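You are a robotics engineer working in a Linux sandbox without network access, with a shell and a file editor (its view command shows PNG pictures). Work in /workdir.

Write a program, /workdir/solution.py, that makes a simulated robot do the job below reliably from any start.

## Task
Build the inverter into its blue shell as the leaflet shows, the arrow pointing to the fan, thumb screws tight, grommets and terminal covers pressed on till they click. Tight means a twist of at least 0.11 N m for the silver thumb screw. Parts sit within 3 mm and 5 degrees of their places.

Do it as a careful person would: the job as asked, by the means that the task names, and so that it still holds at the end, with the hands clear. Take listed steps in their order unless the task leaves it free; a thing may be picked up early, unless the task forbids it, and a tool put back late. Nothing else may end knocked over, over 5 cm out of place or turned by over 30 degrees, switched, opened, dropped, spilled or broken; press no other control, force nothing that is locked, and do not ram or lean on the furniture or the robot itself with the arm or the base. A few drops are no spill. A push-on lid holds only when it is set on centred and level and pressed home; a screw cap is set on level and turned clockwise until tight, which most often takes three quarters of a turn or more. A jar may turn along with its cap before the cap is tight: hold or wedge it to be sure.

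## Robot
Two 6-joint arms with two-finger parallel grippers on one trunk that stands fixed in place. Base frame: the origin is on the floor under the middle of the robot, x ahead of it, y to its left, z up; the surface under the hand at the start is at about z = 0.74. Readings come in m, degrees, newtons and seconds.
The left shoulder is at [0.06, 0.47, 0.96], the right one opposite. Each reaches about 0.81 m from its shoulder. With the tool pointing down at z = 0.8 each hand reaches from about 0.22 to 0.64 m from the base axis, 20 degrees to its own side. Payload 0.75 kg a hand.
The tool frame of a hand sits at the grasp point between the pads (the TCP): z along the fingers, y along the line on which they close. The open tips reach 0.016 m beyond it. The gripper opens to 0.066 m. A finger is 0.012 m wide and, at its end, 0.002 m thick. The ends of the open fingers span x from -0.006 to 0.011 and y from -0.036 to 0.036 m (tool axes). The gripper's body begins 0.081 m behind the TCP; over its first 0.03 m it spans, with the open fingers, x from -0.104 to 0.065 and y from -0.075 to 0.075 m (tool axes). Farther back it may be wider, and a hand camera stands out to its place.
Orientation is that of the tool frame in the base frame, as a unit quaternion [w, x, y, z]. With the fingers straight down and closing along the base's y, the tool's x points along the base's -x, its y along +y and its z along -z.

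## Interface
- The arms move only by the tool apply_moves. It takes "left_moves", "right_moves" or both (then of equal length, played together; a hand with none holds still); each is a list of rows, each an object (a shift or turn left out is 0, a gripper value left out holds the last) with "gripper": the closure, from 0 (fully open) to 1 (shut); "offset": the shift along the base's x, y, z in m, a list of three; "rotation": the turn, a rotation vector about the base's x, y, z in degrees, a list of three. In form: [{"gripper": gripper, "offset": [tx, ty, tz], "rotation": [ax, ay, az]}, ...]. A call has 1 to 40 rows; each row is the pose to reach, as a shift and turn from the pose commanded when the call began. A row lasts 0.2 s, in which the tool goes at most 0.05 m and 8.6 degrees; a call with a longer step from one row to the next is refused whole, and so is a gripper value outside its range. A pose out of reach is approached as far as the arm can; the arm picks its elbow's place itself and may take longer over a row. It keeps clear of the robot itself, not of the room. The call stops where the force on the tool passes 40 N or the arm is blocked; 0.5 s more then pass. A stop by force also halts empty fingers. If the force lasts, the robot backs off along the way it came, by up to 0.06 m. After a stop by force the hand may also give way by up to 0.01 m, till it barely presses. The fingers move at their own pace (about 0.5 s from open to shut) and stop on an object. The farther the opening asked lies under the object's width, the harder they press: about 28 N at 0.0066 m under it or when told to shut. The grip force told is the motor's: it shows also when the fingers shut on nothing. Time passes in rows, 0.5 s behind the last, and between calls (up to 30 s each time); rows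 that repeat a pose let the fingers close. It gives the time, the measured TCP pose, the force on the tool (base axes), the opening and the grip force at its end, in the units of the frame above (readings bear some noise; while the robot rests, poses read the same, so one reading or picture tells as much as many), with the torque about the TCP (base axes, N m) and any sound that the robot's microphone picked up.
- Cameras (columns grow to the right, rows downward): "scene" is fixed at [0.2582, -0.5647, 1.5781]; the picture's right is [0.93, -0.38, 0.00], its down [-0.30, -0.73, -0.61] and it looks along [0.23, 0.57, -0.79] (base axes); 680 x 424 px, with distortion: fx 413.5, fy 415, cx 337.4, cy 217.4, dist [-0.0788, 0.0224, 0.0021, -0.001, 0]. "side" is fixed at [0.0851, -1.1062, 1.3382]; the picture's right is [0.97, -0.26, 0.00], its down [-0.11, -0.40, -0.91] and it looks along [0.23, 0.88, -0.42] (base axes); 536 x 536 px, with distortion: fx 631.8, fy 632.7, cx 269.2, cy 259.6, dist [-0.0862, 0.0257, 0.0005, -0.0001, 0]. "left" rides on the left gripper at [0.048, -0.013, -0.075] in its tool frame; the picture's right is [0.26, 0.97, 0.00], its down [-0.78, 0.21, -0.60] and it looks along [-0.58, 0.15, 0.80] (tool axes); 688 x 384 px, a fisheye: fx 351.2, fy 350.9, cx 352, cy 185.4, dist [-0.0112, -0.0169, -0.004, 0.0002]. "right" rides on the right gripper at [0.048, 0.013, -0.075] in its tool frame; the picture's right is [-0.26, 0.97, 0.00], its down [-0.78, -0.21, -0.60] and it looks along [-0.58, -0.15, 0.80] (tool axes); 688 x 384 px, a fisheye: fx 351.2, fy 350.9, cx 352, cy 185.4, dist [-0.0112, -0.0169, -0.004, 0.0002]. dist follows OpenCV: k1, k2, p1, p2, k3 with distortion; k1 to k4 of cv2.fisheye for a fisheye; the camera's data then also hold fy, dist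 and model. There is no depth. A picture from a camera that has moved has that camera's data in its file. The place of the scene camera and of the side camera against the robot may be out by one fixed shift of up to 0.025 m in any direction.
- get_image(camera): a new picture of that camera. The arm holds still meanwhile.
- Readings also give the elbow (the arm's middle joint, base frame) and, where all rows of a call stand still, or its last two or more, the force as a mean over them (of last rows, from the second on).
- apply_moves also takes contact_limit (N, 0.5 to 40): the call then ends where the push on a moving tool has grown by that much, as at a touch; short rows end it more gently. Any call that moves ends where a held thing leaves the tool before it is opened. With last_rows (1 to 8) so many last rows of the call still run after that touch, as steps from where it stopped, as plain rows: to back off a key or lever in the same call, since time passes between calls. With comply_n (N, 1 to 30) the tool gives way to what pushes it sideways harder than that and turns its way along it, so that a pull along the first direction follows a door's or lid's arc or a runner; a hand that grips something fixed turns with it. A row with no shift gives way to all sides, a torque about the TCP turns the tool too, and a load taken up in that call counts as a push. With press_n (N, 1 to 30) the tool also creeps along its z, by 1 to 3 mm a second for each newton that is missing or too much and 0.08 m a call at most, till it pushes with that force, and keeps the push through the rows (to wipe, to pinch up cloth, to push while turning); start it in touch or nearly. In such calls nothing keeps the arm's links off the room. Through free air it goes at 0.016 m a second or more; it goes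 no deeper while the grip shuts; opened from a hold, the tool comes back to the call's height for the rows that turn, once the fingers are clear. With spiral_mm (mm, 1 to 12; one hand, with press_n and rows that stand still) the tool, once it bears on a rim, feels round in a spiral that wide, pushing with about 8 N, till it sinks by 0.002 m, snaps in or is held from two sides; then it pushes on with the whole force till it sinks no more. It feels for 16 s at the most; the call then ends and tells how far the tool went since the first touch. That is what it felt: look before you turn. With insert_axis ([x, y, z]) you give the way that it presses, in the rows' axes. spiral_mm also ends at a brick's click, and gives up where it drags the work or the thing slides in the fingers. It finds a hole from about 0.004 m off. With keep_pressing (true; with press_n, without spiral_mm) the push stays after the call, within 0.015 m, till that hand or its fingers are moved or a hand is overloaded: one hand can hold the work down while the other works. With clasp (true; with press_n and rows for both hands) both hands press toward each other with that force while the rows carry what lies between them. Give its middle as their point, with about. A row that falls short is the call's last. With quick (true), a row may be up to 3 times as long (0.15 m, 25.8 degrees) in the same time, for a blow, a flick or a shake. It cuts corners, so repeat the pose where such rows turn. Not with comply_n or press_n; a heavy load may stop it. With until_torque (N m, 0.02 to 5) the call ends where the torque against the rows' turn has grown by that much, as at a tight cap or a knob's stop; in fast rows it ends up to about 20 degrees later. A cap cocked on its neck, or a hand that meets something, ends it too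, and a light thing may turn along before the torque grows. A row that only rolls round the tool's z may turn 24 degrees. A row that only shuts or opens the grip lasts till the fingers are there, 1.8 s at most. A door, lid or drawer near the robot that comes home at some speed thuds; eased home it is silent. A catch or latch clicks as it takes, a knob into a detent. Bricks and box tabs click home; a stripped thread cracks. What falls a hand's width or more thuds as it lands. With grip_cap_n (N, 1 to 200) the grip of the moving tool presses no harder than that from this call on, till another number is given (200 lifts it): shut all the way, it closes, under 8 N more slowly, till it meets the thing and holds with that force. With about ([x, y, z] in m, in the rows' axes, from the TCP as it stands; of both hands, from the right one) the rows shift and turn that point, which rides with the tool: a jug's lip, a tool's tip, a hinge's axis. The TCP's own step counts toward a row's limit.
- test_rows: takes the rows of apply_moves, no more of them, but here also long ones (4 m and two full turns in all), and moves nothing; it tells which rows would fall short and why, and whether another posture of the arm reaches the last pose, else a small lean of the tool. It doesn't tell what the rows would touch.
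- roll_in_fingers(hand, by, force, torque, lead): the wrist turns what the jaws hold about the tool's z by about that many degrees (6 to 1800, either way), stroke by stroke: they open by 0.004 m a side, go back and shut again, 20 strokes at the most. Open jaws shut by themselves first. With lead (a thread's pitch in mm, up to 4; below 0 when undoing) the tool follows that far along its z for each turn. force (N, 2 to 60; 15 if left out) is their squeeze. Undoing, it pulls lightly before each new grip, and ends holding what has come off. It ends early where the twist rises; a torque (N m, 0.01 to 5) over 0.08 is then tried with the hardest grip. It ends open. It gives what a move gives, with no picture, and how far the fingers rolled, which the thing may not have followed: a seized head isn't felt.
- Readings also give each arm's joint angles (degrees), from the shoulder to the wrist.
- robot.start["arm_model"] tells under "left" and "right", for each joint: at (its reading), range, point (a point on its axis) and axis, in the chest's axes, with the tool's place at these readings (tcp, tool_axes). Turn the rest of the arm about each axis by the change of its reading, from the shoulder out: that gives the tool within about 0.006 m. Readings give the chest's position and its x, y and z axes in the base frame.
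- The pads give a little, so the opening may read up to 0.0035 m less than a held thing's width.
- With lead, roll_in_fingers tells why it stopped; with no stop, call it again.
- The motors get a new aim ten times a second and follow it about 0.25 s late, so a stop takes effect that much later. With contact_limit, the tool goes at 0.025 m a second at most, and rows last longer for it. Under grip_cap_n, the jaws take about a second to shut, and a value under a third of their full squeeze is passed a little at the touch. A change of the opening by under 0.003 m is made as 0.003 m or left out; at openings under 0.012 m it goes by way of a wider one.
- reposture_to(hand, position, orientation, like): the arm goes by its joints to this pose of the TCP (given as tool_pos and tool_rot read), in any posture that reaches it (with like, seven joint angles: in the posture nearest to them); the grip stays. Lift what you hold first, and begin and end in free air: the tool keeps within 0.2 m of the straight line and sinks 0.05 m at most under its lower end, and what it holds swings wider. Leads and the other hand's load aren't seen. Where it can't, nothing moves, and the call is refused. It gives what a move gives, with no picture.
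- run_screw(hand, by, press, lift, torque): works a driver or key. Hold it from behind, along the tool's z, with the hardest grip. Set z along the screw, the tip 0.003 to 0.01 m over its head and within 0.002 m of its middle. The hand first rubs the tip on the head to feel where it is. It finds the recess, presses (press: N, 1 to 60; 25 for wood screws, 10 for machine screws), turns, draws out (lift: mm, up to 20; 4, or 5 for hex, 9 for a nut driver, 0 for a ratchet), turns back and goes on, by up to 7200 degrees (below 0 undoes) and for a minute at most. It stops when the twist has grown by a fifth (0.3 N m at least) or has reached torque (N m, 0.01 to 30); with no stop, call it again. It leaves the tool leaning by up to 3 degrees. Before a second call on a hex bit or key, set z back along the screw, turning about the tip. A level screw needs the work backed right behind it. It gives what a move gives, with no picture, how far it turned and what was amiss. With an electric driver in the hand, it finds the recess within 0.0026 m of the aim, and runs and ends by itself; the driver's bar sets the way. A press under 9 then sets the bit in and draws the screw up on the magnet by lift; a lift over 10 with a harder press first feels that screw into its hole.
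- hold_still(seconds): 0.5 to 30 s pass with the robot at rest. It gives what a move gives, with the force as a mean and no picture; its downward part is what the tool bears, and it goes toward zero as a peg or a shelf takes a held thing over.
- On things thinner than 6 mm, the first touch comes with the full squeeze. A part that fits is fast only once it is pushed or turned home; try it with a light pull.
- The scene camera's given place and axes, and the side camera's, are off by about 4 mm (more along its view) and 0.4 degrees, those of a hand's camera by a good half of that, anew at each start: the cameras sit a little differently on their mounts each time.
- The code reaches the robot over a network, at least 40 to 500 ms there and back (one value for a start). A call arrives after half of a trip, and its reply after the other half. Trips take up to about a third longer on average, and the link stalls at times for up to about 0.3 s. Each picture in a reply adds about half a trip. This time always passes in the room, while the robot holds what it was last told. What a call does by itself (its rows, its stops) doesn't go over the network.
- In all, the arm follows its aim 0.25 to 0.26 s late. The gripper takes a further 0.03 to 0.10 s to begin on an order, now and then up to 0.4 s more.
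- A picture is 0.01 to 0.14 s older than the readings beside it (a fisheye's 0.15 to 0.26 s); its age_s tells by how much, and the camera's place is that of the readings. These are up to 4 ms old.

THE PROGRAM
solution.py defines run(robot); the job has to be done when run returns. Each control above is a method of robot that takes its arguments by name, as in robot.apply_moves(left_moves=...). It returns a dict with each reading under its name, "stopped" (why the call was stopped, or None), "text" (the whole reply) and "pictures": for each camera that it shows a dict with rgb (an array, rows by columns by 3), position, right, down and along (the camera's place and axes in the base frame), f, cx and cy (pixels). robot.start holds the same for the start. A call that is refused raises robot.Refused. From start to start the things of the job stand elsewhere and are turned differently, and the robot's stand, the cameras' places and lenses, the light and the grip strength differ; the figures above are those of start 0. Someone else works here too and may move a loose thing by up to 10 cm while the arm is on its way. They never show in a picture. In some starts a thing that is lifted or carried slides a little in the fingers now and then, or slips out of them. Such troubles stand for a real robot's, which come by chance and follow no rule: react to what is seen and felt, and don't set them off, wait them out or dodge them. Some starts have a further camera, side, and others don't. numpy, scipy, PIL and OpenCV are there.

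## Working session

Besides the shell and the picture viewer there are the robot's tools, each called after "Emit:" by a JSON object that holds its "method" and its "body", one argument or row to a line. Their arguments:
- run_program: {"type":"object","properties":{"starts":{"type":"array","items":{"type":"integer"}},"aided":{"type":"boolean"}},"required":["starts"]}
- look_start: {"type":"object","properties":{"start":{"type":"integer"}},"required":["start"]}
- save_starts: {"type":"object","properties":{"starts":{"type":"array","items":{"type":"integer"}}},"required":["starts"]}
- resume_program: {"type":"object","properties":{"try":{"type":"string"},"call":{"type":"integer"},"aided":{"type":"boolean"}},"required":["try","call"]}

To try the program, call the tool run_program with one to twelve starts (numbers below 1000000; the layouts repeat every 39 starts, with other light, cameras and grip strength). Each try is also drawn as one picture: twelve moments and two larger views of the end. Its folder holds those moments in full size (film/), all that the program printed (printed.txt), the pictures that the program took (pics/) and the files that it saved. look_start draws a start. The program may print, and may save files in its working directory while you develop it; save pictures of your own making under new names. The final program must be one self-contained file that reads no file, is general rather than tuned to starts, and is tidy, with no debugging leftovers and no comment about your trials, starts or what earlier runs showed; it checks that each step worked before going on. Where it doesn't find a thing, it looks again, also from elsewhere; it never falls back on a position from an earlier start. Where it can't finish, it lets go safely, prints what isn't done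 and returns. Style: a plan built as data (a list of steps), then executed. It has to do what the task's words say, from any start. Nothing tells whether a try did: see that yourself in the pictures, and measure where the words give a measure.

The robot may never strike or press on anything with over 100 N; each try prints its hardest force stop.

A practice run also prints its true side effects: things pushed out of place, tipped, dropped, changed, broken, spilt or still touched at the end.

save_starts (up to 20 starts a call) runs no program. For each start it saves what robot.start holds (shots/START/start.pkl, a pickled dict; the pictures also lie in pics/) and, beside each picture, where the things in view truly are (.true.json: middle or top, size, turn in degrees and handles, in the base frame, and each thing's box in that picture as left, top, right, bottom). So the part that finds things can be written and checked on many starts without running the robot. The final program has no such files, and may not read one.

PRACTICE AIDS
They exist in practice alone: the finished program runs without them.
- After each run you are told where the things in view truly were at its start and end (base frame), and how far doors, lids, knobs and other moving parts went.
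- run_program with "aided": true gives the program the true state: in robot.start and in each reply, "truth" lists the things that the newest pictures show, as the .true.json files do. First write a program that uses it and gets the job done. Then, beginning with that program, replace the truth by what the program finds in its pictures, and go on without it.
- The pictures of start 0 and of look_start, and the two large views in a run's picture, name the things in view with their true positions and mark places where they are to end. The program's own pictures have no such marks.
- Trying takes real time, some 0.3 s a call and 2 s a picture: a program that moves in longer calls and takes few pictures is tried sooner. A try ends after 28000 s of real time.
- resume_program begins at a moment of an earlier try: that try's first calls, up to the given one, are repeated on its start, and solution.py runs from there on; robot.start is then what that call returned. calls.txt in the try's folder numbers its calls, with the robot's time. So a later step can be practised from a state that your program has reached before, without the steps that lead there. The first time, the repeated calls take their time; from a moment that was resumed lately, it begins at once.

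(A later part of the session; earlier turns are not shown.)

```bash
cd /workdir && cat src/n_skill.py
```

```text
# ---------------------------------------------------------------- picking up and putting down

TIPS = pose(PINCH) @ turn(X, 180)
SHORT = 0.0025  # how far above an entry a part is lined up


def sight(cell, arm, thing):
    """Observe a thing that ought to be in view, and give it up for lost if it is not."""
    view = cell.observe(arm, thing)
    glinting = thing.kind is SCREW and thing.rest is SCREW.rests[0] and Chart(thing.pose[:3, 3], 0.005, MM).share([view], "silver").mean() > 0.5
    if not (glinting or set(cell.riders(thing)) & set(view.fits)):
        thing.lose()
        raise Trouble("the %s is not where it was" % thing.name)


def close_in(cell, leg):
    """Bring the open fingers round a thing and shut them."""
    arm, thing, grasp = leg.arm, leg.thing, leg.grasp
    thing.respin(inv(thing.pose) @ leg.pick if thing.kind.sides > 1 else np.eye(4))

    def goal(short):
        return thing.pose @ grasp.T @ shift(z=-short)

    planned = goal(0)
    cell.attempt = arm, planned
    cell.travel(arm, goal(0.04), grasp.opening)
    for short, pace in ((0.015, 0.025), (0, 0.006)):
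        sight(cell, arm, thing)
        if max(np.divide(gap_between(planned, goal(0)), (0.012, 14))) > 1:
            raise Trouble("the %s lies otherwise than it seemed" % thing.name)
        arm.glide(goal(short), pace=pace, free=short > 0)
    arm.settle(goal(0) @ TIPS, TIPS, (1.0, 1.0, 0.6 if grasp.width < 2 or thing.kind is PAD else 0.8, 1.5, 1.5, 1.5), tries=8)
    arm.grip(0)
    if not holds(arm, grasp):
        arm.grip(grasp.opening)
        arm.draw_back(0.04)
        thing.loosen(thing.play())
        raise Trouble("the fingers did not shut on the %s as they should" % thing.name)


def holds(arm, grasp):
    return min(grasp.width - 2, 0.85 * grasp.width - 1) < arm.gap < grasp.width + 1.2 if grasp.width else arm.gap > 2


def grasped(leg):
    """A part's pose in the tool frame once the fingers have shut on it and drawn it between them."""
    pinch = leg.grasp.T @ pose(PINCH)
    slid = twist(inv(leg.thing.pose @ pinch) @ leg.arm.tool.pose @ pose(PINCH)) * (1, 0, 1, 0, 1, 0)
    return pose(PINCH) @ inv(untwist(slid)) @ inv(pinch)


def pick(cell, leg):
    """Take hold of a thing and lift it."""
    close_in(cell, leg)
    arm, thing, held = leg.arm, leg.thing, grasped(leg)
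    spread = doubt([2, 0.4, 2], [1, 1.2, 1]) if thing.kind is SCREW else doubt([1.2, 0.4, 1.2], [1.5, 3, 1.5])
    thing.put(arm.tool, held, carried(inv(held) @ pose(PINCH), spread))
    arm.load, arm.leg, arm.busy, thing.haunts = thing, leg, True, [thing.middle]
    arm.glide(pose(thing.kind.rise * Z if thing.rest else 0.03 * thing.pose[:3, 2]) @ arm.tool.pose, pace=0.012, free=False)
    if thing.kind.small:
        arm.draw_back(0.02)
    check_load(cell, arm)


def check_load(cell, arm, *doubted, alone=False):
    """Observe, and make sure that the hand still holds its part. The liner is too thin to show in the fingers' gap."""
    thing = arm.load
    view = cell.observe(arm, *doubted, only=[thing] * alone)
    gone = thing.kind is LINER and thing not in view.fits and np.percentile(Chart(thing.middle, 0.025, MM).share([view], "pale"), 80) < 0.4
    if gone or not holds(arm, arm.leg.grasp):
        arm.drop()
        raise Trouble("the %s has left the fingers" % thing.name)
    return view


class Berth:
    """A held part and the place that it is going to."""

    def __init__(self, cell, leg):
        self.cell, self.arm, self.thing, self.site, self.lean = cell, leg.arm, leg.thing, leg.site, np.eye(4)
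        self.host, self.entry, self.place, self.opening = leg.site.host, leg.site.entry, leg.place, leg.grasp.opening
        self.leg, self.clicked = leg, False

    @property
    def lead(self):
        return self.thing.T @ self.entry.lead

    @property
    def axis(self):
        return (self.host.pose @ self.place)[:3, 2]

    @property
    def off(self):
        """The part's twist from its place."""
        return twist(inv(self.host.pose @ self.place @ self.lean) @ self.thing.pose)

    def goal(self, height):
        """The tool's pose with the part that far out of its place."""
        return self.host.pose @ self.place @ shift(z=height) @ self.lean @ inv(self.thing.T)

    def look(self):
        """Measure the load, and what is round it unless that would upset the aim at a hole."""
        return check_load(self.cell, self.arm, self.cell.one(LOWER), alone=self.entry.hole is not None)

    def approach(self):
        self.cell.attempt = self.arm, self.goal(0)
        self.cell.travel(self.arm, self.goal(self.entry.heights[0] + self.entry.hover))
        check_load(self.cell, self.arm, self.cell.one(LOWER))

    def find_hole(self, view):
        """The pose of the mouth of the entry's hole, if that shows in a picture."""
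        fit = fit_shape(view, self.entry.hole, self.host.pose @ self.place, doubt([2, 2, 0.01], 0.01), (10, 6, 4, 2, 2))
        return fit.T @ pose(self.entry.hole.middle) if fit.cover > 0.7 else None

    def touch_down(self):
        """Stand the part's tip beside the entry's hole, which tells how far it stands out of the fingers."""
        arm, belief, top = self.arm, self.cell.belief, (self.entry.hole.middle - self.entry.lead[:3, 3])[2]
        self.lean = shift(x=0.006)
        arm.glide(self.goal(top + 0.005), pace=0.012)
        for height in top + np.arange(1, -10, -2) * MM:
            arm.glide(self.goal(height), pace=0.003, free=False)
            if self.off[2] > height + 0.003:
                slope = self.thing.slope(self.host)[2:3]
                belief.learn(slope, slope @ belief.P @ slope.T + (0.2 * MM) ** 2, [top - self.off[2]], 0)
                arm.glide(self.goal(top + 0.008), pace=0.004, free=False)
                return
        raise Trouble("the %s meets nothing where it should" % self.thing.name)

    def aim(self):
        """Look at the entry's hole from where the hand does not hide it, and move the place to where it shows."""
        arm, thing = self.arm, self.thing
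        over = self.goal(self.entry.heights[0] + 0.014)
        round_it = apply(self.host.pose @ self.place, self.entry.hole.rim * (2, 2, 1))

        def shows(T):
            camera = inv(T @ arm.camera.T)
            return in_sight(last, apply(camera, round_it), [(last.fingers, camera @ T), (thing.shape, camera @ T @ thing.T)]).all()

        last, steps = arm.view, sorted(itertools.product(np.arange(-24, 25, 4) * MM, repeat=2), key=norm)
        arm.glide(next(filter(shows, (pose((*step, 0)) @ over for step in steps)), over), pace=0.012)
        view = check_load(self.cell, arm, self.cell.one(LOWER))
        if thing not in view.fits or angle_between((arm.leg.grasp.T @ thing.T)[:3, 2], Z) > 8:
            raise Trouble("the %s has turned in the fingers" % thing.name)
        mouth = self.find_hole(view)
        if mouth is None:
            raise Trouble("the hole for the %s is not to be seen" % thing.name)
        if self.site.seat is not None:
            bore = find_bore(view, mouth, (self.host.pose @ self.site.seat)[:3, 3])
            mouth = mouth @ pose(bore * min(1.0, 0.5 + 0.3 * MM / (norm(bore) + 1e-6)))
        self.place = inv(self.host.pose) @ mouth @ pose(-self.entry.hole.middle)

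    def enter(self, height):
        """Line the part up over a height at which it may catch, and take it a little way past."""
        arm = self.arm
        arm.glide(self.goal(height + 0.006), pace=0.012, free=height == self.entry.heights[0])
        for _ in range(1 + (self.site.entry is not FLAT_ENTRY)):
            self.look()
            arm.settle(self.goal(height) @ self.lead, self.lead, self.entry.slack, SHORT)
        arm.advance(self.lead, min(SHORT + 0.003, self.off[2] + 0.001))

    def rub(self, force, reach):
        self.arm.rub(self.goal(self.off[2] - 0.0015), self.lead, force, reach * MM)

    def sink(self, depth):
        """Ease the part down to a height, rubbing it free where it catches. Tells whether it got there."""
        rubs, stride = 0, 0.003
        for _ in range(15):
            height = max(depth, self.off[2] - stride)
            if self.off[2] > max(depth, 0) + 0.001:
                self.arm.glide(self.goal(height), pace=0.003, free=False)
            if height > depth and self.off[2] < height + stride / 2:
                stride = 0.008
                continue
            if height == depth or rubs % 2:
                self.look()
            if self.off[2] < max(depth, 0) + (0.0012 + 0.0004 * min(rubs, 3) if self.entry.rubs else 0.0035):
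                return True
            if rubs == len(self.entry.rubs):
                break
            self.rub(*self.entry.rubs[rubs])
            rubs, stride = rubs + 1, 0.004
        return False

    def back_out(self):
        self.arm.glide(self.goal(self.entry.heights[0] + 0.012), pace=0.006, free=False)

    def work_in(self, depth):
        """Take the part past each height at which it may catch, and down to a depth.

        The tip of a small part is hidden from the camera, so it is also tried to either side along the fingers' faces.
        """
        heights = self.entry.heights
        for aside in (0, 1.1, -1.1, 0, 2.2, -2.2) if self.thing.kind.small else (0, 0, 0):
            self.lean = shift(y=aside * MM)
            if self.entry.hole:
                self.aim()
            for height, stop in zip(heights, [h + 0.006 for h in heights[1:]] + [depth]):
                self.enter(height)
                if not self.sink(stop):
                    break
            else:
                return
            self.back_out()
        raise Trouble("the %s does not go in" % self.thing.name)

    def insert(self, depth=-0.001):
        self.approach()
        self.work_in(depth)

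    def release(self, opening=None):
        """Open the fingers, and take the part to stay where it is, or to drop flat if it leans."""
        arm, thing, rest = self.arm, self.thing, self.site.rest
        arm.relax()
        arm.grip(opening or self.opening)
        arm.unload()
        if rest:
            thing.lie(self.host.pose @ self.place, rest, *((3, 5) if self.host is self.cell.bench else (1, 1)))
        else:
            off = self.off * ((0, 0, self.off[2] > 0, 0, 0, 0) if thing.kind.small else (0.5, 0.5, 0, 0, 0, 0.5))
            thing.put(self.host, self.place @ untwist(off * (self.lean[2, 2] == 1)), 0)
            thing.loosen(thing.play())
        thing.rest, thing.seat, self.lean = rest, self.site.seat, np.eye(4)
        self.cell.one(LOWER).loosen(self.cell.one(LOWER).leeway([0.7, 0.7, 0], [0, 0, 0.4]))

    def let_go(self, opening=None):
        self.release(opening)
        self.arm.draw_back(0.035)

    def seen(self):
        """Whether the part shows about where it was let go, from here or else from other sides."""
        cell, thing = self.cell, self.thing
        view = cell.observe(self.arm, thing)
        for astray in (0, 1):
            if thing not in view.fits:
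                thing.loosen(astray * thing.leeway([3, 3, 5], 5))
                view = cell.look_at(thing.middle, 0.14 + 0.8 * thing.shape.radius, thing, unlike=view)
        return thing in view.fits

    def confirm(self):
        if not self.seen():
            self.thing.lose()
            raise Trouble("the %s is not to be seen in its place" % self.thing.name)

    @property
    def home(self):
        """Whether the part is believed to sit in its place."""
        if self.thing.kind.small:
            return abs(self.off[2]) < (0.003 if self.thing.kind is SCREW else 0.0013)
        return norm(self.off[:3] * (1, 1, 0.8)) < 0.0028 and np.degrees(norm(self.off[3:])) < 4.5


def anchored(leg):
    """The leg with its place told in the frame of the site's host, so that it follows what is learnt of the host."""
    return leg._replace(place=inv(leg.site.host.pose) @ leg.place)


def shift_part(cell, leg):
    """Carry a part to a site where it rests."""
    leg = anchored(leg)
    pick(cell, leg)
    berth = Berth(cell, leg)
    berth.insert()
    berth.let_go()
    if leg.site.rest.lying or not berth.seen():
        leg.thing.lose()
        if not seek(cell, leg.thing):
            raise Trouble("the %s is nowhere to be seen" % leg.thing.name)


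def fetch(cell, step):
    """Get a part for a step into the hand that can build it in, by way of other sites if need be. Returns the last leg."""
    parts, host = loose(cell, step.kind), cell.one(step.host)
    for _ in range(5):
        sites = resting_sites(cell, parts)
        goals = [Site(host.pose @ (seat if host.kind is LOWER else inv(host.seat) @ seat), np.inf, host, step.entry, None, seat) for seat in free_seats(cell, step)]
        _, legs = Relay(cell, parts, sites + goals, step.slants).way(np.r_[np.full(len(sites), np.inf), np.zeros(len(goals))])
        if not legs:
            if not (step.kind.small and any(set_aside(cell, part, cell.one(LOWER).pose[None], True) for part in parts)):
                break
        elif len(legs) == 1:
            leg = anchored(legs[0])
            pick(cell, leg)
            return leg
        else:
            shift_part(cell, legs[0])
            parts = [legs[0].thing]
    raise Trouble("there is no way to bring the %s" % step.kind.name)


def set_aside(cell, thing, sweep, rough=False):
    """Take a small part out of the way of the case, best to where both hands reach it. Tells whether there was a way."""
    sites = [site for site in resting_sites(cell, [thing]) if not rough or site.rest.lying]
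    if not sites or rough and not (thing.rest and thing.rest.lying):
        return False
    relay, points = Relay(cell, [thing], sites, rough=rough), np.array([site.T[:3, 3] for site in sites])
    reach = np.minimum(np.minimum.reduceat(relay.cost.min(axis=2), relay.first)[1:], 3).sum(axis=1) / 2
    prices = np.where([site.host is cell.bench for site in sites], 3 + reach + under(points, sweep, 0.07).any(axis=0), 0)
    _, legs = relay.way(np.where(in_the_way(cell, points, sweep).any(axis=0), np.inf, relay.fees[1:] + prices))
    if legs:
        shift_part(cell, legs[0])
    return bool(legs) or not rough and set_aside(cell, thing, sweep, True)


def slide(cell, move):
    """Drag the case along the bench."""
    arm, case = move.leg.arm, move.leg.thing
    close_in(cell, move.leg)
    try:
        for stop in [*move.sweep[3:-2:3], move.leg.place, move.leg.place]:
            if max(np.divide(gap_between(case.pose, stop), (0.005, 4))) > 1:
                hold = inv(case.pose) @ arm.tool.pose
                pull = arm.yielding(3.5 * unit((stop @ hold - arm.tool.pose)[:3, 3]), PINCH)
                arm.play([aim + pull for aim in arm.aims_for(arm.line(stop @ hold, 0.012))[:-1]])
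                arm.relax()
                case.lie(levelled(arm.tool.pose @ inv(hold)), case.rest, 3, 3)
                cell.observe(arm, case)
    finally:
        arm.grip(move.leg.grasp.opening)
        case.loosen(case.leeway([1.5, 1.5, 0], [0, 0, 1]))
        arm.draw_back(0.05)
    sight(cell, arm, case)


def stand_case(cell, stances, steps):
    """Move the case, as far as that helps, to where the hands reach what comes next. Small parts are kept clear of it."""
    stuck = []
    for _ in range(20):
        move = stances.move(steps, stuck)
        sweep = move.sweep if move else cell.one(LOWER).pose[None]
        later = [t for t in cell.things if t.kind.small and t.seat is None and (move or t.kind is not steps[0].kind)]
        blocking = [t for t in later if t not in stuck and in_the_way(cell, t.middle[None], sweep).any()]
        if blocking:
            stuck += [] if set_aside(cell, blocking[0], sweep) else blocking[:1]
        elif move is None:
            return
        elif move.leg.site.entry:
            shift_part(cell, move.leg)
        else:
            slide(cell, move)
```

```bash
cd /workdir && cat src/h_arm.py src/i_cell.py
```

```text
# ---------------------------------------------------------------- driving an arm

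STIFFNESS = np.array([2.4, 4.6, 4.0, 0.7, 2.3, 0.15])  # N m for each degree
JUMP = np.array([0.18, 0.2, 0.3, 0.25, 0.45, 0.35])  # degrees by which each joint slips as it breaks free
CHANCE = np.random.default_rng(0)


class Arm:
    """One arm. `q` is where its joints are read, `aim` where they were told to go, `tool` where the fingers truly are."""

    def __init__(self, robot, side, belief):
        self.robot, self.side, self.chain = robot, side, Chain(side)
        self.joints = Joints(belief, self.chain, np.delete(robot.start[side + "_joint angles"], 2))
        self.tool = Frame(belief, self.joints, np.eye(4), doubt(0.8, 0.3))
        self.clicked = self.busy = False
        self.read(robot.start)
        mount = inv(self.chain.forward(self.q)) @ View(robot.start["pictures"][side]).T
        self.camera = Frame(belief, self.tool, mount, doubt([2.5, 2.5, 4.0], 0.25))
        self.aim, self.aim_known = self.q.copy(), False
        self.bias, self.drag = np.zeros(6), np.zeros(6)
        self.load = self.leg = self.partner = self.view = None
        self.greys, self.spoilt, self.clockwise = [], [], self.chain.sense * np.eye(6)[5]

    @property
    def q(self):
        return self.joints.q

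    def read(self, reply):
        self.reply = reply
        self.clicked |= any(line.startswith("heard") and ("snap" in line or "click" in line) for line in reply["text"].splitlines())
        self.gap = reply[self.side + "_finger_gap"] / MM
        self.force, self.moment = (np.array(reply[self.side + key]) for key in ("_contact_force", "_moment"))
        w, x, y, z = reply[self.side + "_tool_rot"]
        self.note(pose(reply[self.side + "_tool_pos"], Rotation.from_quat([x, y, z, w]).as_matrix()),
                  np.delete(reply[self.side + "_joint angles"], 2))

    def note(self, T, q):
        """Take in the tool's pose as read. What the offsets leave unexplained fades as the posture changes."""
        for _ in range(2):
            J = self.chain.jacobian(q) / np.array([1e-4] * 3 + [1e-3] * 3)[:, None]
            now = self.chain.forward(q)
            miss = np.r_[(T - now)[:3, 3] / 1e-4, now[:3, :3] @ twist(inv(now) @ T)[3:] / 1e-3]
            q = q + np.linalg.solve(J.T @ J + np.eye(6) / 0.1 ** 2, J.T @ miss)
        moved = norm((q - self.q) * (1, 1, 1, 0.5, 0.5, 0.3))
        kept = np.exp(-moved / 40)
        self.tool.T = untwist(kept * twist(self.tool.T))
        self.tool.loosen((1 - kept ** 2) * doubt(0.9, 0.35) + min(1.0, moved) * doubt(0.12, 0.05), kept)
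        self.joints.q = q

    def joints_for_all(self, poses):
        """The readings at which the fingers truly have each of these poses; NaN where they cannot."""
        return self.chain.inverse(poses @ inv(self.tool.T)) - self.joints.offset

    def joints_for(self, T):
        q = self.joints_for_all(T)
        return None if np.isnan(q[0]) else q

    def reach(self, T):
        q = self.joints_for(T)
        if q is None:
            raise Trouble("a place is out of the %s arm's reach" % self.side)
        return q

    def pose_at(self, q):
        return self.chain.forward(q + self.joints.offset) @ self.tool.T

    # ---- moving

    def lead(self, q, strain):
        """The aim that holds joints at q against weight, with a share of each one's friction (-1 to 1) taken up."""
        sag, friction = lag(self.chain, q)
        return q - sag - self.bias + (friction + self.drag) * strain

    def aims_for(self, path):
        """The aims that take the joints along a path, and leave them at its end with no strain."""
        aims, q, strain = [], self.q, np.zeros(6)
        for goal in path:
            strain, q = np.clip(strain + (goal - q) / 0.1, -1, 1), goal
            aims.append(self.lead(goal, strain))
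        return aims + [aims[-1], self.lead(q, 0)]

    def rows_for(self, aims):
        first, rows = self.chain.forward(self.aim), []
        for T in map(self.chain.forward, aims):
            rows.append({"offset": (T - first)[:3, 3].tolist(), "rotation": np.degrees(twist(T @ inv(first))[3:]).tolist()})
        return rows

    def play(self, aims, gap=None, **options):
        """Send joint aims as rows, splitting those that are too long."""
        steps = []
        for a, b in zip([self.aim] + list(aims), aims):
            metres, degrees = gap_between(self.chain.forward(a), self.chain.forward(b))
            rolling = self.aim_known and not (a - b)[:5].any()
            rows = abs(a - b)[5] / 22.0 if rolling else max(metres / 0.046, degrees / 8.0)
            steps += list(np.linspace(a, b, 2 + int(rows))[1:])
        while steps:
            now, steps = steps[:40], steps[40:]
            rows = self.rows_for(now)
            if gap is not None:
                rows = [dict(row, gripper=float(np.clip(1 - gap / FINGER_TRAVEL, 0, 1))) for row in rows]
            self.read(self.robot.apply_moves(**{self.side + "_moves": rows}, **options))
            self.aim = np.array(now[-1])
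            hitch = self.reply["stopped"] or "hand out of reach" in self.reply["text"] and "kept back by the robot's own limits"
            if hitch:
                for arm in (self, self.partner):
                    arm.read(self.reply)
                    arm.aim, arm.aim_known = arm.lead(arm.q, 0), False
                if self.load and "left the tool" in hitch:
                    self.drop()
                raise Stopped("the %s hand was %s" % (self.side, hitch))

    def relax(self):
        """Stay here, and press on nothing."""
        self.play([self.lead(self.q, 0)] * 2)

    def unload(self):
        self.load, self.busy, self.bias, self.drag = None, False, np.zeros(6), np.zeros(6)

    def drop(self):
        """Give the load up for lost."""
        self.load.lose()
        self.unload()
        self.grip(self.leg.grasp.opening)

    @property
    def touches(self):
        """Whether something bears the hand up. Of the force's parts, only the vertical one is told well enough."""
        return self.force[2] > 7

    def steer(self, path, gap=None, free=True):
        """Take the joints along a path. In free air, what they fall short by is allowed for from then on."""
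        start = self.q
        self.play(self.aims_for(path), gap)
        miss, late = self.q - path[-1], path[-1] - ([start] + list(path))[len(path) // 2]
        if free and np.abs(miss).max() > 4:
            self.aim_known, self.bias = False, np.zeros(6)
            raise Stopped("the %s hand has not got where it was sent" % self.side)
        if free and not self.touches:
            sure = (np.abs(late) > 0.3) & (late * (path[-1] - start) > 0)
            self.bias += np.where(sure, np.where(np.abs(miss) > 0.4, 0.8, 0.35) * miss, 0)

    def line(self, goal, pace=0.025):
        """Joints along the straight line to a pose, slowing towards its end."""
        start = self.tool.pose
        metres, degrees = gap_between(start, goal)
        whole = left = max(metres, degrees * 4 * MM, 0.1 * MM)
        path = []
        while left > 0:
            left = max(0.0, left - np.clip(0.45 * left, 0.8 * MM, pace))
            path.append(self.reach(blend(start, goal, 1 - left / whole)))
        return path

    def glide(self, goal, gap=None, pace=0.025, free=True):
        self.steer(self.line(goal, pace), gap, free)

    def draw_back(self, distance):
        self.glide(self.tool.pose @ shift(z=-distance), pace=0.012, free=False)

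    def leverage(self, spot):
        """The twist of a frame on the tool for each degree of each joint, and the joint that best moves it along its z."""
        J = adjoint(inv(self.tool.T @ spot)) @ self.joints.slope()[:, self.joints.slot]
        return J, max((0, 1, 2, 4), key=lambda j: abs(unit(J[:3, j])[2]))

    def nudge(self, step):
        """Move joints by a little, and learn from how far they got."""
        goal, way = self.q + step, np.sign(step)
        count = int(np.clip(np.abs(step).max() / 0.25, 1, 5))
        self.play([self.lead(q, way) for q in np.linspace(self.q, goal, count + 1)[1:]] + [self.lead(goal, way), self.lead(goal, 0)])
        miss = np.clip(self.q - goal, -1, 1) * np.abs(way) * (not self.touches)
        self.bias += 0.35 * miss
        self.drag = np.clip(self.drag - 0.25 * miss * way, -0.15, 0.8)

    def settle(self, goal, spot, slack, short=0.0, tries=10):
        """Bring a frame on the tool to `short` above its goal, on the arc by which `advance` goes there.

        `slack` is the miss that will do, in mm and degrees. Joints slip by jumps, so this takes some tries.
        Returns the miss that is left, in units of the slack.
        """
        scale = np.r_[np.array(slack[:3]) * MM, np.radians(slack[3:])]
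        for k in range(tries + 1):
            J, joint = self.leverage(spot)
            slide = np.eye(6) - np.outer(J[:, joint] / J[2, joint] * (1, 1, 0, 1, 1, 1), np.eye(6)[2]) * (short > 0)
            miss = (slide @ twist(inv(self.tool.pose @ spot) @ goal) + (0, 0, short, 0, 0, 0)) / scale
            if np.abs(miss).max() < 1 + 0.1 * k or k == tries or self.touches:
                return np.abs(miss).max()
            J = slide @ J / scale[:, None]
            moving = CHANCE.random((3000, 6)) < 0.5
            A = J * moving[:, None]
            steps = np.linalg.solve(A.transpose(0, 2, 1) @ A + 0.3 * np.eye(6), (miss @ A)[..., None])[..., 0]
            steps += moving * CHANCE.normal(size=steps.shape) * JUMP * CHANCE.random((len(steps), 1))
            steps[np.abs(steps) < 0.7 * JUMP] = 0
            cost = ((miss - steps @ J.T) ** 2).sum(axis=1) + (steps != 0) @ (0.2 * JUMP * np.linalg.norm(J, axis=0)) ** 2
            self.nudge(steps[np.argmin(cost + 0.3 * (steps ** 2).sum(axis=1) + 1e3 * ~steps.any(axis=1))])

    def advance(self, spot, distance):
        """Move a frame on the tool down its z by one joint alone, which keeps it truest."""
        J, joint = self.leverage(spot)
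        self.play(self.aims_for(np.linspace(self.q, self.q - np.eye(6)[joint] * distance / J[2, joint], 4)[1:]))

    def swing_to(self, q):
        """Go to joints through free air by an absolute order, after which the aim is known."""
        aim = self.lead(q, np.clip((q - self.q) / 0.5, -1, 1))
        T = self.chain.forward(aim)
        x, y, z, w = Rotation.from_matrix(T[:3, :3]).as_quat()
        self.read(self.robot.reposture_to(hand=self.side, position=T[:3, 3].tolist(), orientation=[w, x, y, z],
                                          like=np.insert(aim, 2, 0).tolist()))
        self.aim, self.aim_known = aim, True

    def grip(self, gap, **options):
        """Open or shut the fingers to a gap in mm."""
        self.play([self.aim] * 2, gap, **options)

    def yielding(self, force, point):
        """By how many degrees the aims must lead the joints for a force (base axes) at a point of the tool (tool axes)."""
        J = np.degrees(self.chain.jacobian(self.q + self.joints.offset))
        return J.T @ np.r_[force, np.cross(self.tool.pose[:3, :3] @ point, force)] / STIFFNESS

    def tremor(self, spot, reach, rows):
        """Changes of the aims that shake a frame on the tool by `reach`, and end in a rest.

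        Only the pitch is stiff enough to keep a part sliding; meanwhile the rolls sweep it sideways.
        """
        lever, beats = np.linalg.norm(self.leverage(spot)[0][:3], axis=0), 2 * np.pi * (np.arange(rows) + 0.5)
        waves = np.c_[np.zeros((rows, 3)), np.sin(beats / rows) * (min(reach / lever[3], 1.5) + 0.3),
                      np.sign(np.sin(beats / 4)) * (reach / lever[4] + 0.5), np.sin(beats / 8)]
        return np.pad(waves, ((1, 2), (0, 0)))

    def rub(self, goal, spot, force, reach):
        """Press a frame on the tool down its z and rub it about, so that it slips in where it has caught."""
        q, down = self.reach(goal), -(goal @ spot)[:3, 2]
        strain = np.clip((self.reach(pose(0.01 * down) @ goal) - q) / 0.4, -1, 1) * (1, 1, 1, 0, 0, 0)
        self.play(self.lead(q, strain) + self.yielding(force * down, spot[:3, 3]) + self.tremor(spot, reach, 16))

    # ---- seeing

    def take(self, picture):
        """A picture of this hand's camera, placed as well as is known, with the fingers masked."""
        view = self.view = View(picture, self.greys)
        view.arm, view.reply, view.q, view.fingers = self, self.reply, self.q, fingers(round(self.gap * 2) / 2)
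        view.frame, view.T = self.camera, self.camera.pose
        width, height = view.size
        rays = view.rays(np.stack(np.meshgrid(np.arange(1, width, 3), np.arange(1, height, 3)), -1))
        own = self.camera.T
        hidden = (view.fingers.cast(own[:3, 3], rays @ own[:3, :3].T)[1] >= 0) | (rays[:, 2] < 0.5)
        hidden = cv2.resize(hidden.reshape((height + 1) // 3, -1).astype(np.uint8), (width, height), interpolation=cv2.INTER_NEAREST)
        view.clear = 1 - cv2.dilate(hidden, np.ones((5, 5), np.uint8))
        return view

    def picture(self):
        return self.robot.get_image(camera=self.side)["pictures"][self.side]

    def sight_fingers(self, picture):
        """Find how the camera sits on the hand from the open fingers in its picture. Tells whether they were seen."""
        view = View(picture)
        view.frame = self.camera
        return measure(view, self.tool, fingers(round(self.gap * 2) / 2), floor=doubt(0.1, 0.1), least=0.3)[1]


# ---------------------------------------------------------------- the robot at its bench

EASY = np.array([30, 10, 80, 0, 80, 0])
PARKED = np.array([8, -14, 121, 0, 73, 0])
SLIP = carried(pose(PINCH), doubt([2.5, 0.3, 2.5], [1, 8, 1]))  # how a held part may slide, in the tool frame
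GAZES = np.array([turn(Z, b) @ turn(Y, 180 - s) @ turn(Z, r) for s in (8, 20, 32, 44) for b in range(0, 360, 20) for r in range(0, 360, 20)])


def hand(gap):
    return [(fingers(round(gap)), np.eye(4)), (HAND_BODY, np.eye(4))]


def room(pieces, T, scenery, far=0.01):
    """How far the pieces (shapes and their poses in a frame at T) keep from the scenery, up to `far`."""
    for (shape, own), (other, there) in itertools.product(pieces, scenery):
        if far > -0.01:
            far = min(far, separation(shape, T @ own, other, there, max(far, 0.0)))
    return far


def headroom(pieces, T):
    """How far the pieces keep above the bench."""
    return min(apply(T @ own, shape.corners)[:, 2].min() for shape, own in pieces) - TABLE


def effort(arm, T):
    """How much harder than at ease it is for an arm to work at each of many tool poses; infinite where it cannot.

    Poses like those at which its work has lately been `spoilt` count as harder.
    """
    _, _, elbow, twisted, pitch, roll = np.moveaxis(arm.joints_for_all(T), -1, 0)
    over = np.maximum(0, [(58 - elbow) / 15, (elbow - 145) / 15, (35 - pitch) / 18, (pitch - 105) / 12,
                          (abs(twisted) - 45) / 45, (abs(roll) - 130) / 25])
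    motor = T[..., :3, :] @ (-0.11, 0, -0.116, 1)
    on_deck = (motor[..., 0] < 0.22) & (motor[..., 2] < 0.885)
    failed = sum(1.5 * np.exp(-(((T - S)[..., :2, 1:] / (0.2, 0.2, 0.02)) ** 2).sum(axis=(-1, -2))) for S in arm.spoilt)
    return np.where((elbow > 24) & (T[..., 2, 2] < -0.35) & ~on_deck, (over ** 2).sum(axis=0) + failed, np.inf)


def spaced(arm, stops):
    """Joints in steps of one row along straight runs between the stops, easing off at both ends."""
    stops = np.array(stops)
    fine = np.vstack([np.linspace(a, b, 8, endpoint=False) for a, b in zip(stops, stops[1:])] + [stops[-1]])
    poses = [arm.chain.forward(q) for q in fine]
    rows = np.cumsum([0] + [max(np.divide(gap_between(a, b), (0.035, 7.0))) + 1e-6 for a, b in zip(poses, poses[1:])])
    marks = np.linspace(0, rows[-1], int(rows[-1]) + 2)[1:]
    marks = np.r_[marks[0] / 3, marks[:-1], marks[-1] - marks[0] * np.array([0.45, 0.15, 0])]
    return list(np.array([np.interp(marks, rows, column) for column in fine.T]).T)


class Cell:
    """The arms, the things, and the ways of the hands between them."""

    def __init__(self, robot):
        self.robot, self.belief, self.things = robot, Belief(), []
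        self.bench = Frame(self.belief, None, np.eye(4), doubt(0, 0))
        self.arms = [Arm(robot, side, self.belief) for side in ("left", "right")]
        self.arms[0].partner, self.arms[1].partner = self.arms[::-1]
        self.bounds, self.attempt = [], None

    def add(self, kind):
        self.things.append(Thing(self.belief, kind))
        return self.things[-1]

    def all(self, kind):
        return [t for t in self.things if t.kind is kind]

    def one(self, kind):
        return self.all(kind)[0]

    def riders(self, thing):
        """A thing and all that is built into it."""
        return [thing] + [r for t in self.things if t.parent is thing for r in self.riders(t)]

    def scenery(self, without=()):
        """The shapes and poses of all that a hand may run into."""
        return [(t.shape, t.pose) for t in self.things if t not in without and t.pose[2, 3] > 0] + self.bounds[1:] + [(DECK, np.eye(4))]

    # ---- looking

    def observe(self, arm, *doubted, only=None):
        """Take a picture and measure the things near the hand in it. The load and the `doubted` may have shifted."""
        view = arm.take(arm.picture())
        self.measure_in(view, only or self.things, doubted)
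        return view

    def measure_in(self, view, things, doubted=()):
        eye, load = view.frame.pose[:3, 3], view.arm.load
        view.fits, view.missed = {}, {}
        for thing in sorted(things, key=lambda t: (t is not load, t not in doubted, -t.shape.radius)):
            ray, size = thing.middle - eye, thing.shape.radius
            if thing.watched and norm(ray) < 0.3 + size and angle_between(ray, view.T[:3, 2]) < 60 + np.degrees(size / norm(ray)):
                jolt = carried(inv(thing.T), SLIP) if thing is load else thing.play() if thing in doubted or thing.kind is LOWER else None
                least = thing.kind.least + (0.15 if jolt is None and thing.kind.small else 0)
                screens = self.screening(thing, eye)
                aspects = [(thing.shape, screens, least)]
                if thing.kind.face and angle_between(-ray, thing.pose[:3, 2]) < 50:
                    whole = thing is not load and (thing.kind is not SCREW or thing.rest is not None and thing.rest.lying)
                    aspects = [(thing.kind.face, screens + [(view.fingers, view.arm.tool.pose)], 0.5)] + aspects * whole
                for aspect in aspects:
                    fit, believed = measure(view, thing, *aspect, jolt=jolt)
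                    if believed:
                        break
                (view.fits if believed else view.missed)[thing] = fit

    def screening(self, thing, eye):
        """The things that may stand between the eye and this one."""
        ray, screens = thing.middle - eye, []
        for other in self.things:
            to = other.middle - eye
            aside = norm(to - ray * np.clip(to @ ray / (ray @ ray), 0, 1))
            if other is not thing and other.watched and aside < other.shape.radius + thing.shape.radius:
                screens.append((other.shape, other.pose))
        return screens

    def look_at(self, target, distance, *doubted, unlike=None, arms=None):
        """Observe a point from the easiest free place; with `unlike`, from another side than in that picture."""
        options = []
        for arm in arms or self.arms:
            eyes = pose(target) @ GAZES @ shift(z=-distance)
            T = eyes @ turn(X, -10) @ inv(arm.camera.T)
            q = arm.joints_for_all(T)
            cost = effort(arm, T) + (np.arccos(-GAZES[:, 2, 2]) / 0.44) ** 2 + (((q - arm.q) / (200, 200, 200, 90, 200, 200)) ** 2).sum(axis=1)
            cost += arm.busy * 1e3 + (self.bounds == []) * 1e3 * np.maximum(0, T[:, 0, 3] - 0.57)
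            if unlike is not None:
                cost += 4 * np.maximum(0, 1 - np.linalg.norm(eyes[:, :3, 3] - unlike.T[:3, 3], axis=1) / (0.7 * distance))
            options += [(cost[k], arm, T[k]) for k in np.argsort(cost)[:150] if cost[k] < 100]
        safe = 0.07 if any(thing.lost and thing.shape.high[2] > 0.04 for thing in self.things) else 0.035
        for _, arm, T in sorted(options, key=lambda option: option[0]):
            if headroom(hand(FINGER_TRAVEL), T) > safe and room(hand(FINGER_TRAVEL), T, self.scenery(), 0.02) > 0.015:
                self.travel(arm, T, None if arm.load else FINGER_TRAVEL)
                return self.observe(arm, *doubted)
        raise Blind("there is no place to look from")

    # ---- moving

    def route(self, arm, goal, gap):
        """Joints by which the hand and its load get to a goal through free air."""
        other = arm.partner
        scenery = self.scenery(self.riders(arm.load) if arm.load else ()) + [(shape, other.tool.pose) for shape, _ in hand(other.gap)]
        pieces = hand(max(gap, arm.gap)) + ([(arm.load.shape, arm.load.T)] if arm.load else [])

        def room_at(q):
            T = arm.pose_at(q)
            return room(pieces, T, scenery, min(0.02, headroom(pieces, T)))

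        def raised(q, height):
            T = arm.pose_at(q)
            inward = unit((arm.chain.shoulder - T[:3, 3]) * (1, 1, 0))
            tries = (arm.joints_for(pose(height * (Z + k * inward)) @ T) for k in (0, 0.4, 0.8, -0.6))
            return next((r for r in tries if r is not None and room_at(r) > min(0.012, room_at(q))), q)

        start, best = arm.q, (-1.0, None)
        ends = room_at(start), room_at(goal)
        tops = [arm.pose_at(q)[2, 3] for q in (start, goal)]
        for level, via in [(z, []) for z in (0, 0.83, 0.86, 0.89, 0.93, 0.98)] + [(z, [EASY]) for z in (0.9, 1.0)]:
            stops = [raised(q, level - z) if level > z + 0.01 else q for q, z in zip((start, goal), tops)]
            between = [np.r_[(start + goal)[0] / 2, q[1:3] - 15, q[3:5], (start + goal)[5] / 2] for q in via]
            path = spaced(arm, [start, stops[0]] + between + [stops[1], goal])
            worst = 1.0
            for k, q in enumerate(path[:-1]):
                need = min(0.015, ends[0] + 0.002 * k, ends[1] + 0.002 * (len(path) - 2 - k)) - MM
                worst = min(worst, room_at(q) - need)
                if worst < best[0]:
                    break
            if worst >= 0:
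                return path
            best = max(best, (worst, path), key=lambda pair: pair[0])
        if best[0] < -0.008:
            raise Trouble("the %s hand has no free way" % arm.side)
        return best[1]

    def travel(self, arm, T, gap=None):
        """Take a hand to a pose, round all that is known to be in the way."""
        goal = arm.reach(T)
        if not arm.partner.busy:
            self.park(arm.partner)
        self.go(arm, goal, gap)

    def go(self, arm, goal, gap=None):
        if not arm.aim_known:
            arm.swing_to(arm.q)
        arm.steer(self.route(arm, goal, gap or arm.gap), gap)

    def park(self, arm):
        if np.abs(arm.q - PARKED)[:5].max() > 5:
            self.go(arm, np.r_[PARKED[:5], arm.q[5] / 2])
```

```bash
cd /workdir && cat src/e_parts.py
```

```text
# ---------------------------------------------------------------- the hand (tool frame, mm)

FINGER_TRAVEL = 66.0


def finger(side, gap, drawn=True):
    corners = [(9, 0, 16), (-0.9, 0, 16), (9, 1.8, 16), (-0.9, 1.8, 16),
               (20, 4.9, -40), (-19.7, 4.9, -40), (21.6, 21, -40), (-5, 21, -40)]
    return Solid([(x, side * (gap / 2 + y), z) for x, y, z in corners], "black", crease=179, drawn=drawn)


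def knuckle(side, gap):
    y = side * (gap / 2 + np.array([6.0, 25.0]))
    root = [(x, side * (gap / 2 + b), z) for x, b, z in
            [(20, 4.9, -38), (-19.5, 4.7, -38), (21.6, 20.6, -38), (-5, 21, -38),
             (23, 6, -55), (-26, 6, -55), (23, 27, -55), (-8, 27, -55),
             (24, 7, -81), (-26, 8, -81), (24, 33, -81), (-8, 33, -81)]]
    return [Solid(root, "black", drawn=False),
            lathe((23, 0, -54), [(y[0], 8.5), (y[1], 9.8)], "black", axis=1, sides=12, drawn=False)]


@cache
def fingers(gap):
    """The two fingers at an opening in mm."""
    return Shape([finger(1, gap), finger(-1, gap)] + knuckle(1, gap) + knuckle(-1, gap), 1.0)


HAND_BODY = Shape([box((-35, 35), (-80, 80), (-115, -76), "black"), box((25, 70), (-30, 30), (-105, -65), "black"),
                   box((-110, -30), (-30, 30), (-145, -88), "black"), box((-48, 48), (-45, 45), (-245, -115), "black")], 5.0)
DECK = Shape([box((-100, 189), (-700, 700), (768, 830), "black")]
             + [lathe((60, y, 0), [(830, 110), (905, 110), (1000, 70)], "black", sides=8) for y in (470, -470)], 10.0)


# ---------------------------------------------------------------- the parts (own frames, mm)

CORNERS = list(itertools.product((1, -1), repeat=2))


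def lower_shell():
    """Origin under the middle; the arrow lies on the flange at -y and points to -x."""
    solids = [box((-118, 118), (-46, 46), (0, 2), "blue"), box((-48.1, 8.3), (-68.1, -51.8), (8.5, 8.6), "yellow")]
    for a in (1, -1):
        solids += [box((-118, 118), (a * 43, a * 46), (0, 29.6), "blue"), box((-95, 95), (a * 46, a * 72), (0, 8.5), "blue"),
                   box((-85, 85), (a * 36.2, a * 43), (0, 4.9), "blue"), box((a * 85, a * 87.7), (-43, 43), (0, 10.1), "blue")]
    for a, b in CORNERS:
        solids += [lathe((a * 101, b * 37.5, 0), [(2, 4.27), (58.8, 4.27)], "any", sides=12),
                   lathe((a * 101, b * 37.5, 0), [(58.8, 4.27), (59, 4.27)], "brass", sides=12),
                   lathe((a * 101, b * 37.5, 0), [(59, 2.0), (59.1, 2.0)], "any", sides=12),
                   lathe((a * 70, b * 61, 0), [(8.5, 4.0), (8.6, 4.0)], "any", sides=12),
                   box((a * 115.5, a * 118), (b * 39.9, b * 43), (0, 29.6), "blue"),
                   box((a * 107.7, a * 110.3), (b * 39.9, b * 43), (0, 29.6), "blue")]
    return Shape(solids, 2.0)


def upper_shell():
    solids = [box((-118, 118), (-46, 46), (28.9, 30.9), "blue")]
    solids += [box((-118, 118), (a * 43, a * 46), (0, 28.9), "blue") for a in (1, -1)]
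    solids += [box((-73, 73), (y - 0.8, y + 0.8), (30.9, 42), "blue") for y in (-20, -12, -4, 4, 12, 20)]
    solids += [lathe((a * 101, b * 37.5, 0), [(30.9, 2.6), (31, 2.6)], "any", sides=12) for a, b in CORNERS]
    return Shape(solids, 2.0)


def fan_end():
    """Origin in the middle of the plate's lower edge; +y is inward, the red terminal at +x."""
    solids = [box((-42.5, 42.5), (-1, 1), (0, 55), "black"), box((-19.4, 19.4), (1, 14.4), (5, 42.3), "black"),
              lathe((0, 0, 22), [(-2.2, 18), (-1, 18)], "any", axis=1, sides=12, drawn=False)]
    for x, paint in ((27.1, "red"), (-27.1, "black")):
        solids += [lathe((x, 0, 42), [(-1, 7.1), (-22.5, 6.8), (-24, 5.3)], paint, axis=1, sides=16, crease=60),
                   lathe((x, 0, 42), [(1, 4.3), (8.8, 4.3)], "brass", axis=1, sides=8, crease=60)]
    return Shape(solids, 1.5)


def outlet_end():
    """Origin in the middle of the plate's lower edge; +y is inward."""
    return Shape([box((-42.5, 42.5), (-1, 1), (0, 55), "black"), box((-33.1, 20.1), (-5.5, -1), (2.7, 49.1), "black"),
                  box((-30.8, -9.4), (1, 18.6), (5.3, 45.9), "black"), box((-3.7, 17.6), (1, 18.6), (5.3, 45.9), "black"),
                  box((22.6, 30), (-4.4, -1), (28.5, 45.4), "red"), box((22.1, 30.5), (1, 5.9), (28.5, 45.4), "black")], 1.5)


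def circuit_board():
    """Origin on the bench under the middle; the heat sink is at -x, +y."""
    solids = [box((-84, 84), (-41.1, 41.1), (1.5, 3.1), "green"), box((-54.9, 10.9), (18.85, 40.8), (27.3, 47.5), "white"),
              box((-54.9, 10.9), (18.85, 22), (3.1, 27.3), "white", drawn=False),
              box((-44.4, -0.7), (-10.3, 4), (47.1, 47.4), "yellow"), box((-44.1, -1), (-10.3, 4), (3.1, 47.1), "black", drawn=False),
              box((-44.4, -44.1), (-10.3, 4), (7, 47.4), "yellow"), box((-1, -0.7), (-10.3, 4), (7, 47.4), "yellow"),
              box((-35.4, -9.7), (-17.3, 12), (10, 39.4), "any", drawn=False), box((16, 74), (-41, -36), (3.1, 22), "any", drawn=False),
              lathe((74.5, -15.7, 21.9), [(-7.4, 14.2), (-3.4, 18.2), (3.4, 18.2), (7.4, 14.2)], "copper", axis=0, sides=14, crease=90),
              box((55.7, 78.9), (5, 13.8), (3.1, 23.4), "red")]
    for x, y, radius, top in ((4, -31.1, 7, 38.3), (-66.3, -17.5, 5.7, 29.5), (-66.3, -0.2, 5.7, 29.5)):
        solids += [lathe((x, y, 0), [(3.1, radius + 0.6), (top - 0.1, radius + 0.6)], "black", sides=12, drawn=False),
                   lathe((x, y, 0), [(top - 0.1, radius), (top, radius)], "white", sides=12)]
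    return Shape(solids, 2.0)


def liner():
    return Shape([box((-83.5, 83.5), (-34, 34), (0, 1), "pale")]
                 + [box((-83.5, 83.5), (a * 33.2, a * 34), (1, 4), "pale") for a in (1, -1)], 2.0)


def pad():
    return Shape([box((-30, 30), (-10, 10), (-1.5, 1.5), "pink")], 1.5)


def grommet():
    """Origin in the middle of the head, the peg along -z. So it is with the screw and the covers."""
    return Shape([lathe((0, 0, 0), [(-4.3, 7.5), (4.3, 7.5)], "black"), lathe((0, 0, 0), [(-12.7, 3.6), (-4.3, 3.6)], "black", sides=12),
                  lathe((0, 0, 0), [(4.3, 3.05), (4.5, 3.05)], "brass", sides=16)], 1.0)


def screw():
    return Shape([lathe((0, 0, 0), [(-4.5, 7.4), (4.5, 7.4)], "silver"), lathe((0, 0, 0), [(-7.5, 3.5), (-4.5, 3.5)], "silver", sides=12),
                  lathe((0, 0, 0), [(-17.5, 1.5), (-7.5, 1.5)], "silver", sides=12)], 0.7)


def cover(paint):
    return Shape([lathe((0, 0, 0), [(-9.5, 9.4), (9.5, 9.4)], paint)], 1.0)


# ---------------------------------------------------------------- what else is on the bench

def strip():
    """The wooden strip along x, with four small holes and four large ones."""
    return Shape([box((-136, 136), (-13, 13), (0, 14), "wood")]
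                 + [lathe((x, 0, 0), [(14, r), (14.1, r)], "any", sides=12) for x, r in STRIP_HOLES], 3.0)


STRIP_HOLES = [(x, 4.5 if x > 0 else 2.5) for x in range(-119, 120, 34)]


def rack():
    """The rack in which the two ends stand, along x, at y = 37.5 and -37.5."""
    return Shape([box((-48, 48), (-67, 67), (0, 3), "wood")]
                 + [box((a * 40.5, a * 46), (b * 32.5, b * 42.5), (3, 16), "wood") for a, b in CORNERS], 3.0)


def stand():
    """The stand of the liner (at y = -35) and the pad (at y = 50)."""
    return Shape([box((-50, 50), (-70, 70), (0, 3), "wood"), box((-44, 44), (-55, -15), (3, 15), "wood", drawn=False)]
                 + [box((a * 12, a * 20), (44, 56), (3, 16), "wood") for a in (1, -1)], 3.0)


def leaflet():
    """The room that the leaflet takes up. Origin in the middle of its foot; it leans back towards +x."""
    return Shape([Solid([(x, y, z) for x, z in ((-10, 0), (140, 270), (200, 0)) for y in (-232, 232)], "any")], 8.0)


# ---------------------------------------------------------------- how things may rest and be held

Rest = namedtuple("Rest", "T lying turns rise lean")  # turns: yaws worth trying; rise, lean: doubt in mm, degrees
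Grasp = namedtuple("Grasp", "T width opening cost")  # T: the tool's pose on the part; width (0: unknown), opening in mm
PINCH = np.array([4, 0, 16]) * MM  # the middle of the fingertips' ends, in the tool frame
TILTS = (0, 15, -15, 30, -30)


@dataclass(eq=False)
class Kind:
    """A sort of thing. It is put down in its first rest; a match counts from the score `sure`, a fit from the cover `least`.

    It looks the same from `sides` sides about its z, and with `faces` = 2 also upside down.
    `marks` (some places, their half width, their paint) tell one end from the other where the outline does not.
    `face` is all that can be trusted of a shiny thing seen end on, whose sides mirror what is round it.
    """
    name: str
    shape: Shape
    rests: list
    sure: float
    grasps: list = ()
    count: int = 1
    sides: int = 1
    faces: int = 1
    marks: tuple = None
    pokes: list = ()
    least: float = 0.4
    face: Face = None

    @property
    def small(self):
        return self.shape.radius < 0.02

    @property
    def rise(self):
        """How far it is lifted straight up before it may go another way."""
        return 0.014 if self.small else 0.028

    @cached_property
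    def rough_grasps(self):
        """Grasps across a round thing that lies on its side, in any direction. They are only good for putting it elsewhere."""
        grasps = []
        for angle in range(0, 360, 15):
            closing = turn(Z, angle)[:3, 0]
            centre = 0 if abs(closing[1]) < 0.75 else -self.shape.middle[2] / MM
            grasps += pinches((0, centre, 0), (closing,), 0, 5, (0, 25, -25, 42, -42, 55, -55), self.shape.radius * 1.7 / MM + abs(centre) + 2, 0, True)
        return [g._replace(T=turn(X, -90) @ g.T) for g in grasps]

    def alike(self, T, lying=False):
        """The poses in which it looks as it does in T. A round thing that lies is held by its level diameter only."""
        return np.vstack([spins(T @ turn(X, 180 * k), 2 if lying and self.small else self.sides) for k in range(self.faces)])


def resting(tip, height, turns, rise=0.3, lean=0.15):
    return Rest(shift(z=height * MM) @ turn(X, tip), tip > 30, turns, rise, lean)


def pinches(point, closings, width, depth, tilts=TILTS, spare=12, cost=0.0, shallow=False):
    """Grasps of a spot `width` mm across, at tilts about the closing line, the fingertips `depth` mm past the spot.

    With `shallow`, no corner of a tilted fingertip goes deeper than that.
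    """
    grasps = []
    for y, tilt in itertools.product(closings, tilts):
        past = (depth - 5 * abs(np.sin(np.radians(tilt)))) / np.cos(np.radians(tilt)) if shallow else depth
        T = pose(np.array(point) * MM, np.c_[np.cross(y, -Z), y, -Z]) @ turn(Y, tilt) @ pose(past * MM * Z - PINCH)
        grasps.append(Grasp(T, width, min(width + spare, FINGER_TRAVEL), cost))
    return grasps


def pokes(top, tilts):
    """Poses in which the shut fingertips bear on the middle of a round part's end, `top` mm up its z."""
    ways = [turn(X, 180) @ turn(axis, tilt) for tilt in tilts for axis in (X, Y) if (axis is Y or 0 < tilt <= 60)]
    return [Grasp(shift(z=top * MM) @ R @ pose(np.sign(R[2, :3].round(3)) * (5, 1.8, 0) * MM - PINCH), 0, 0, 0) for R in ways]


def plate_pinches(y, width, height):
    return pinches((0, y, height), (Y, -Y), width, 0, (0, 10, -10, 20, -20, 30, -30, 40, -40), 14)


def wall_pinches(x, y, cost):
    return pinches((x, y, 29.6), (Y, -Y), 3, 17, cost=cost)


TWIRL = Grasp(turn(X, 180) @ shift(z=-0.0108), 14.8, 28, 0)  # a thumb screw from above, on the axis of the wrist
LOWER = Kind("lower shell", lower_shell(), [resting(0, 0, 44)], 0.35,
             wall_pinches(0, 44.5, 0) + wall_pinches(0, -44.5, 0) + wall_pinches(-27, -44.5, 0.3) + wall_pinches(36, 44.5, 0.5),
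             marks=([(-20, -60, 8.6)], 14, "yellow"))
UPPER = Kind("upper shell", upper_shell(), [resting(0, 0, 44)], 0.35, pinches((0, 0, 42), (Y,), 41.6, 8, spare=14), sides=2)
BOARD = Kind("circuit board", circuit_board(), [resting(0, 0, 36)], 0.1, pinches((-22.5, -3.2, 47.4), (X, -X), 43.7, 17), least=0.25)
LINER = Kind("liner", liner(), [resting(0, 0, 36), resting(0, 16, 36, 1, 0.5)], 0.4,
             [g for x in (0, -30, 30) for tilt in (0, 15, -15)
              for g in pinches((x, 33.6, 4), (Y, -Y), 0.8, 3.5, (tilt,), 11, abs(x) / 60 + abs(tilt) / 10, True)], sides=2)
PAD = Kind("thermal pad", pad(),
           [resting(0, 1.5, 24, 3, 6), resting(0, 17.5, 24, 2, 3), resting(45, 11, 24, 3, 12), resting(80, 13, 24, 3, 12)], 0.25,
           pinches((0, 0, 1.5), (Y,), 20, 2.6, shallow=True)
           + pinches((0, 0, 0), (X,), 60, 1.2, TILTS + (45, -45), cost=1.0, shallow=True), sides=2, faces=2)
FAN = Kind("fan end", fan_end(), [resting(0, 3, 24, 1, 2)], 0.35, plate_pinches(6.1, 16.6, 30), least=0.3)
OUTLET = Kind("outlet end", outlet_end(), [resting(0, 3, 24, 1, 2)], 0.3, plate_pinches(6.55, 24.1, 32), least=0.3)
GROMMET = Kind("grommet", grommet(), [resting(0, 12.7, 1, 2.5, 1), resting(80, 7.5, 16, 1.5, 15)], 0.3,
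               pinches((0, 0, 0), (X,), 15, 3, TILTS + (45, -45, 60, -60, 80, -80, 110, -110), 10), count=4, sides=24,
               pokes=pokes(4.3, (0, 20, -20, 35, -35)))
SCREW = Kind("thumb screw", screw(), [resting(90, 7.4, 24, 0.3, 1), resting(0, 21, 1, 0.7, 4)], 0.42,
             pinches((0, 0, 0), (X,), 14.8, 3, (20, 35, -35, 45, -45, 55, -55, 70, -70, 90, -90, 110, -110, 125, -125, 140, -140), 10)
             + pinches((0, 0, 0), (X,), 14.8, 3, (0,), 10, cost=0.8),
             count=4, sides=24, least=0.3, face=Face(7.15, 4.5))
RED_COVER, BLACK_COVER = (Kind(paint + " cover", cover(paint), [resting(0, 9.5, 1), resting(90, 9.4, 12)], 0.4,
                               pinches((0, 0, 1), (X,), 18.8, 3, (0, 20, -20, 35, -35, 45, -45, 55, -55, 80, -80)), sides=24,
                               pokes=pokes(9.5, (20, -20, 40, -40, 60, -60)), face=Face(9.3, 9.5))
                          for paint in ("red", "black"))
STRIP = Kind("strip", strip(), [resting(0, 0, 72)], 0.3, marks=([(x, 0, 14) for x, _ in STRIP_HOLES[:4]], 5, "wood"))
RACK = Kind("rack", rack(), [resting(0, 0, 36)], 0.1)
STAND = Kind("stand", stand(), [resting(0, 0, 36)], 0.1)
```

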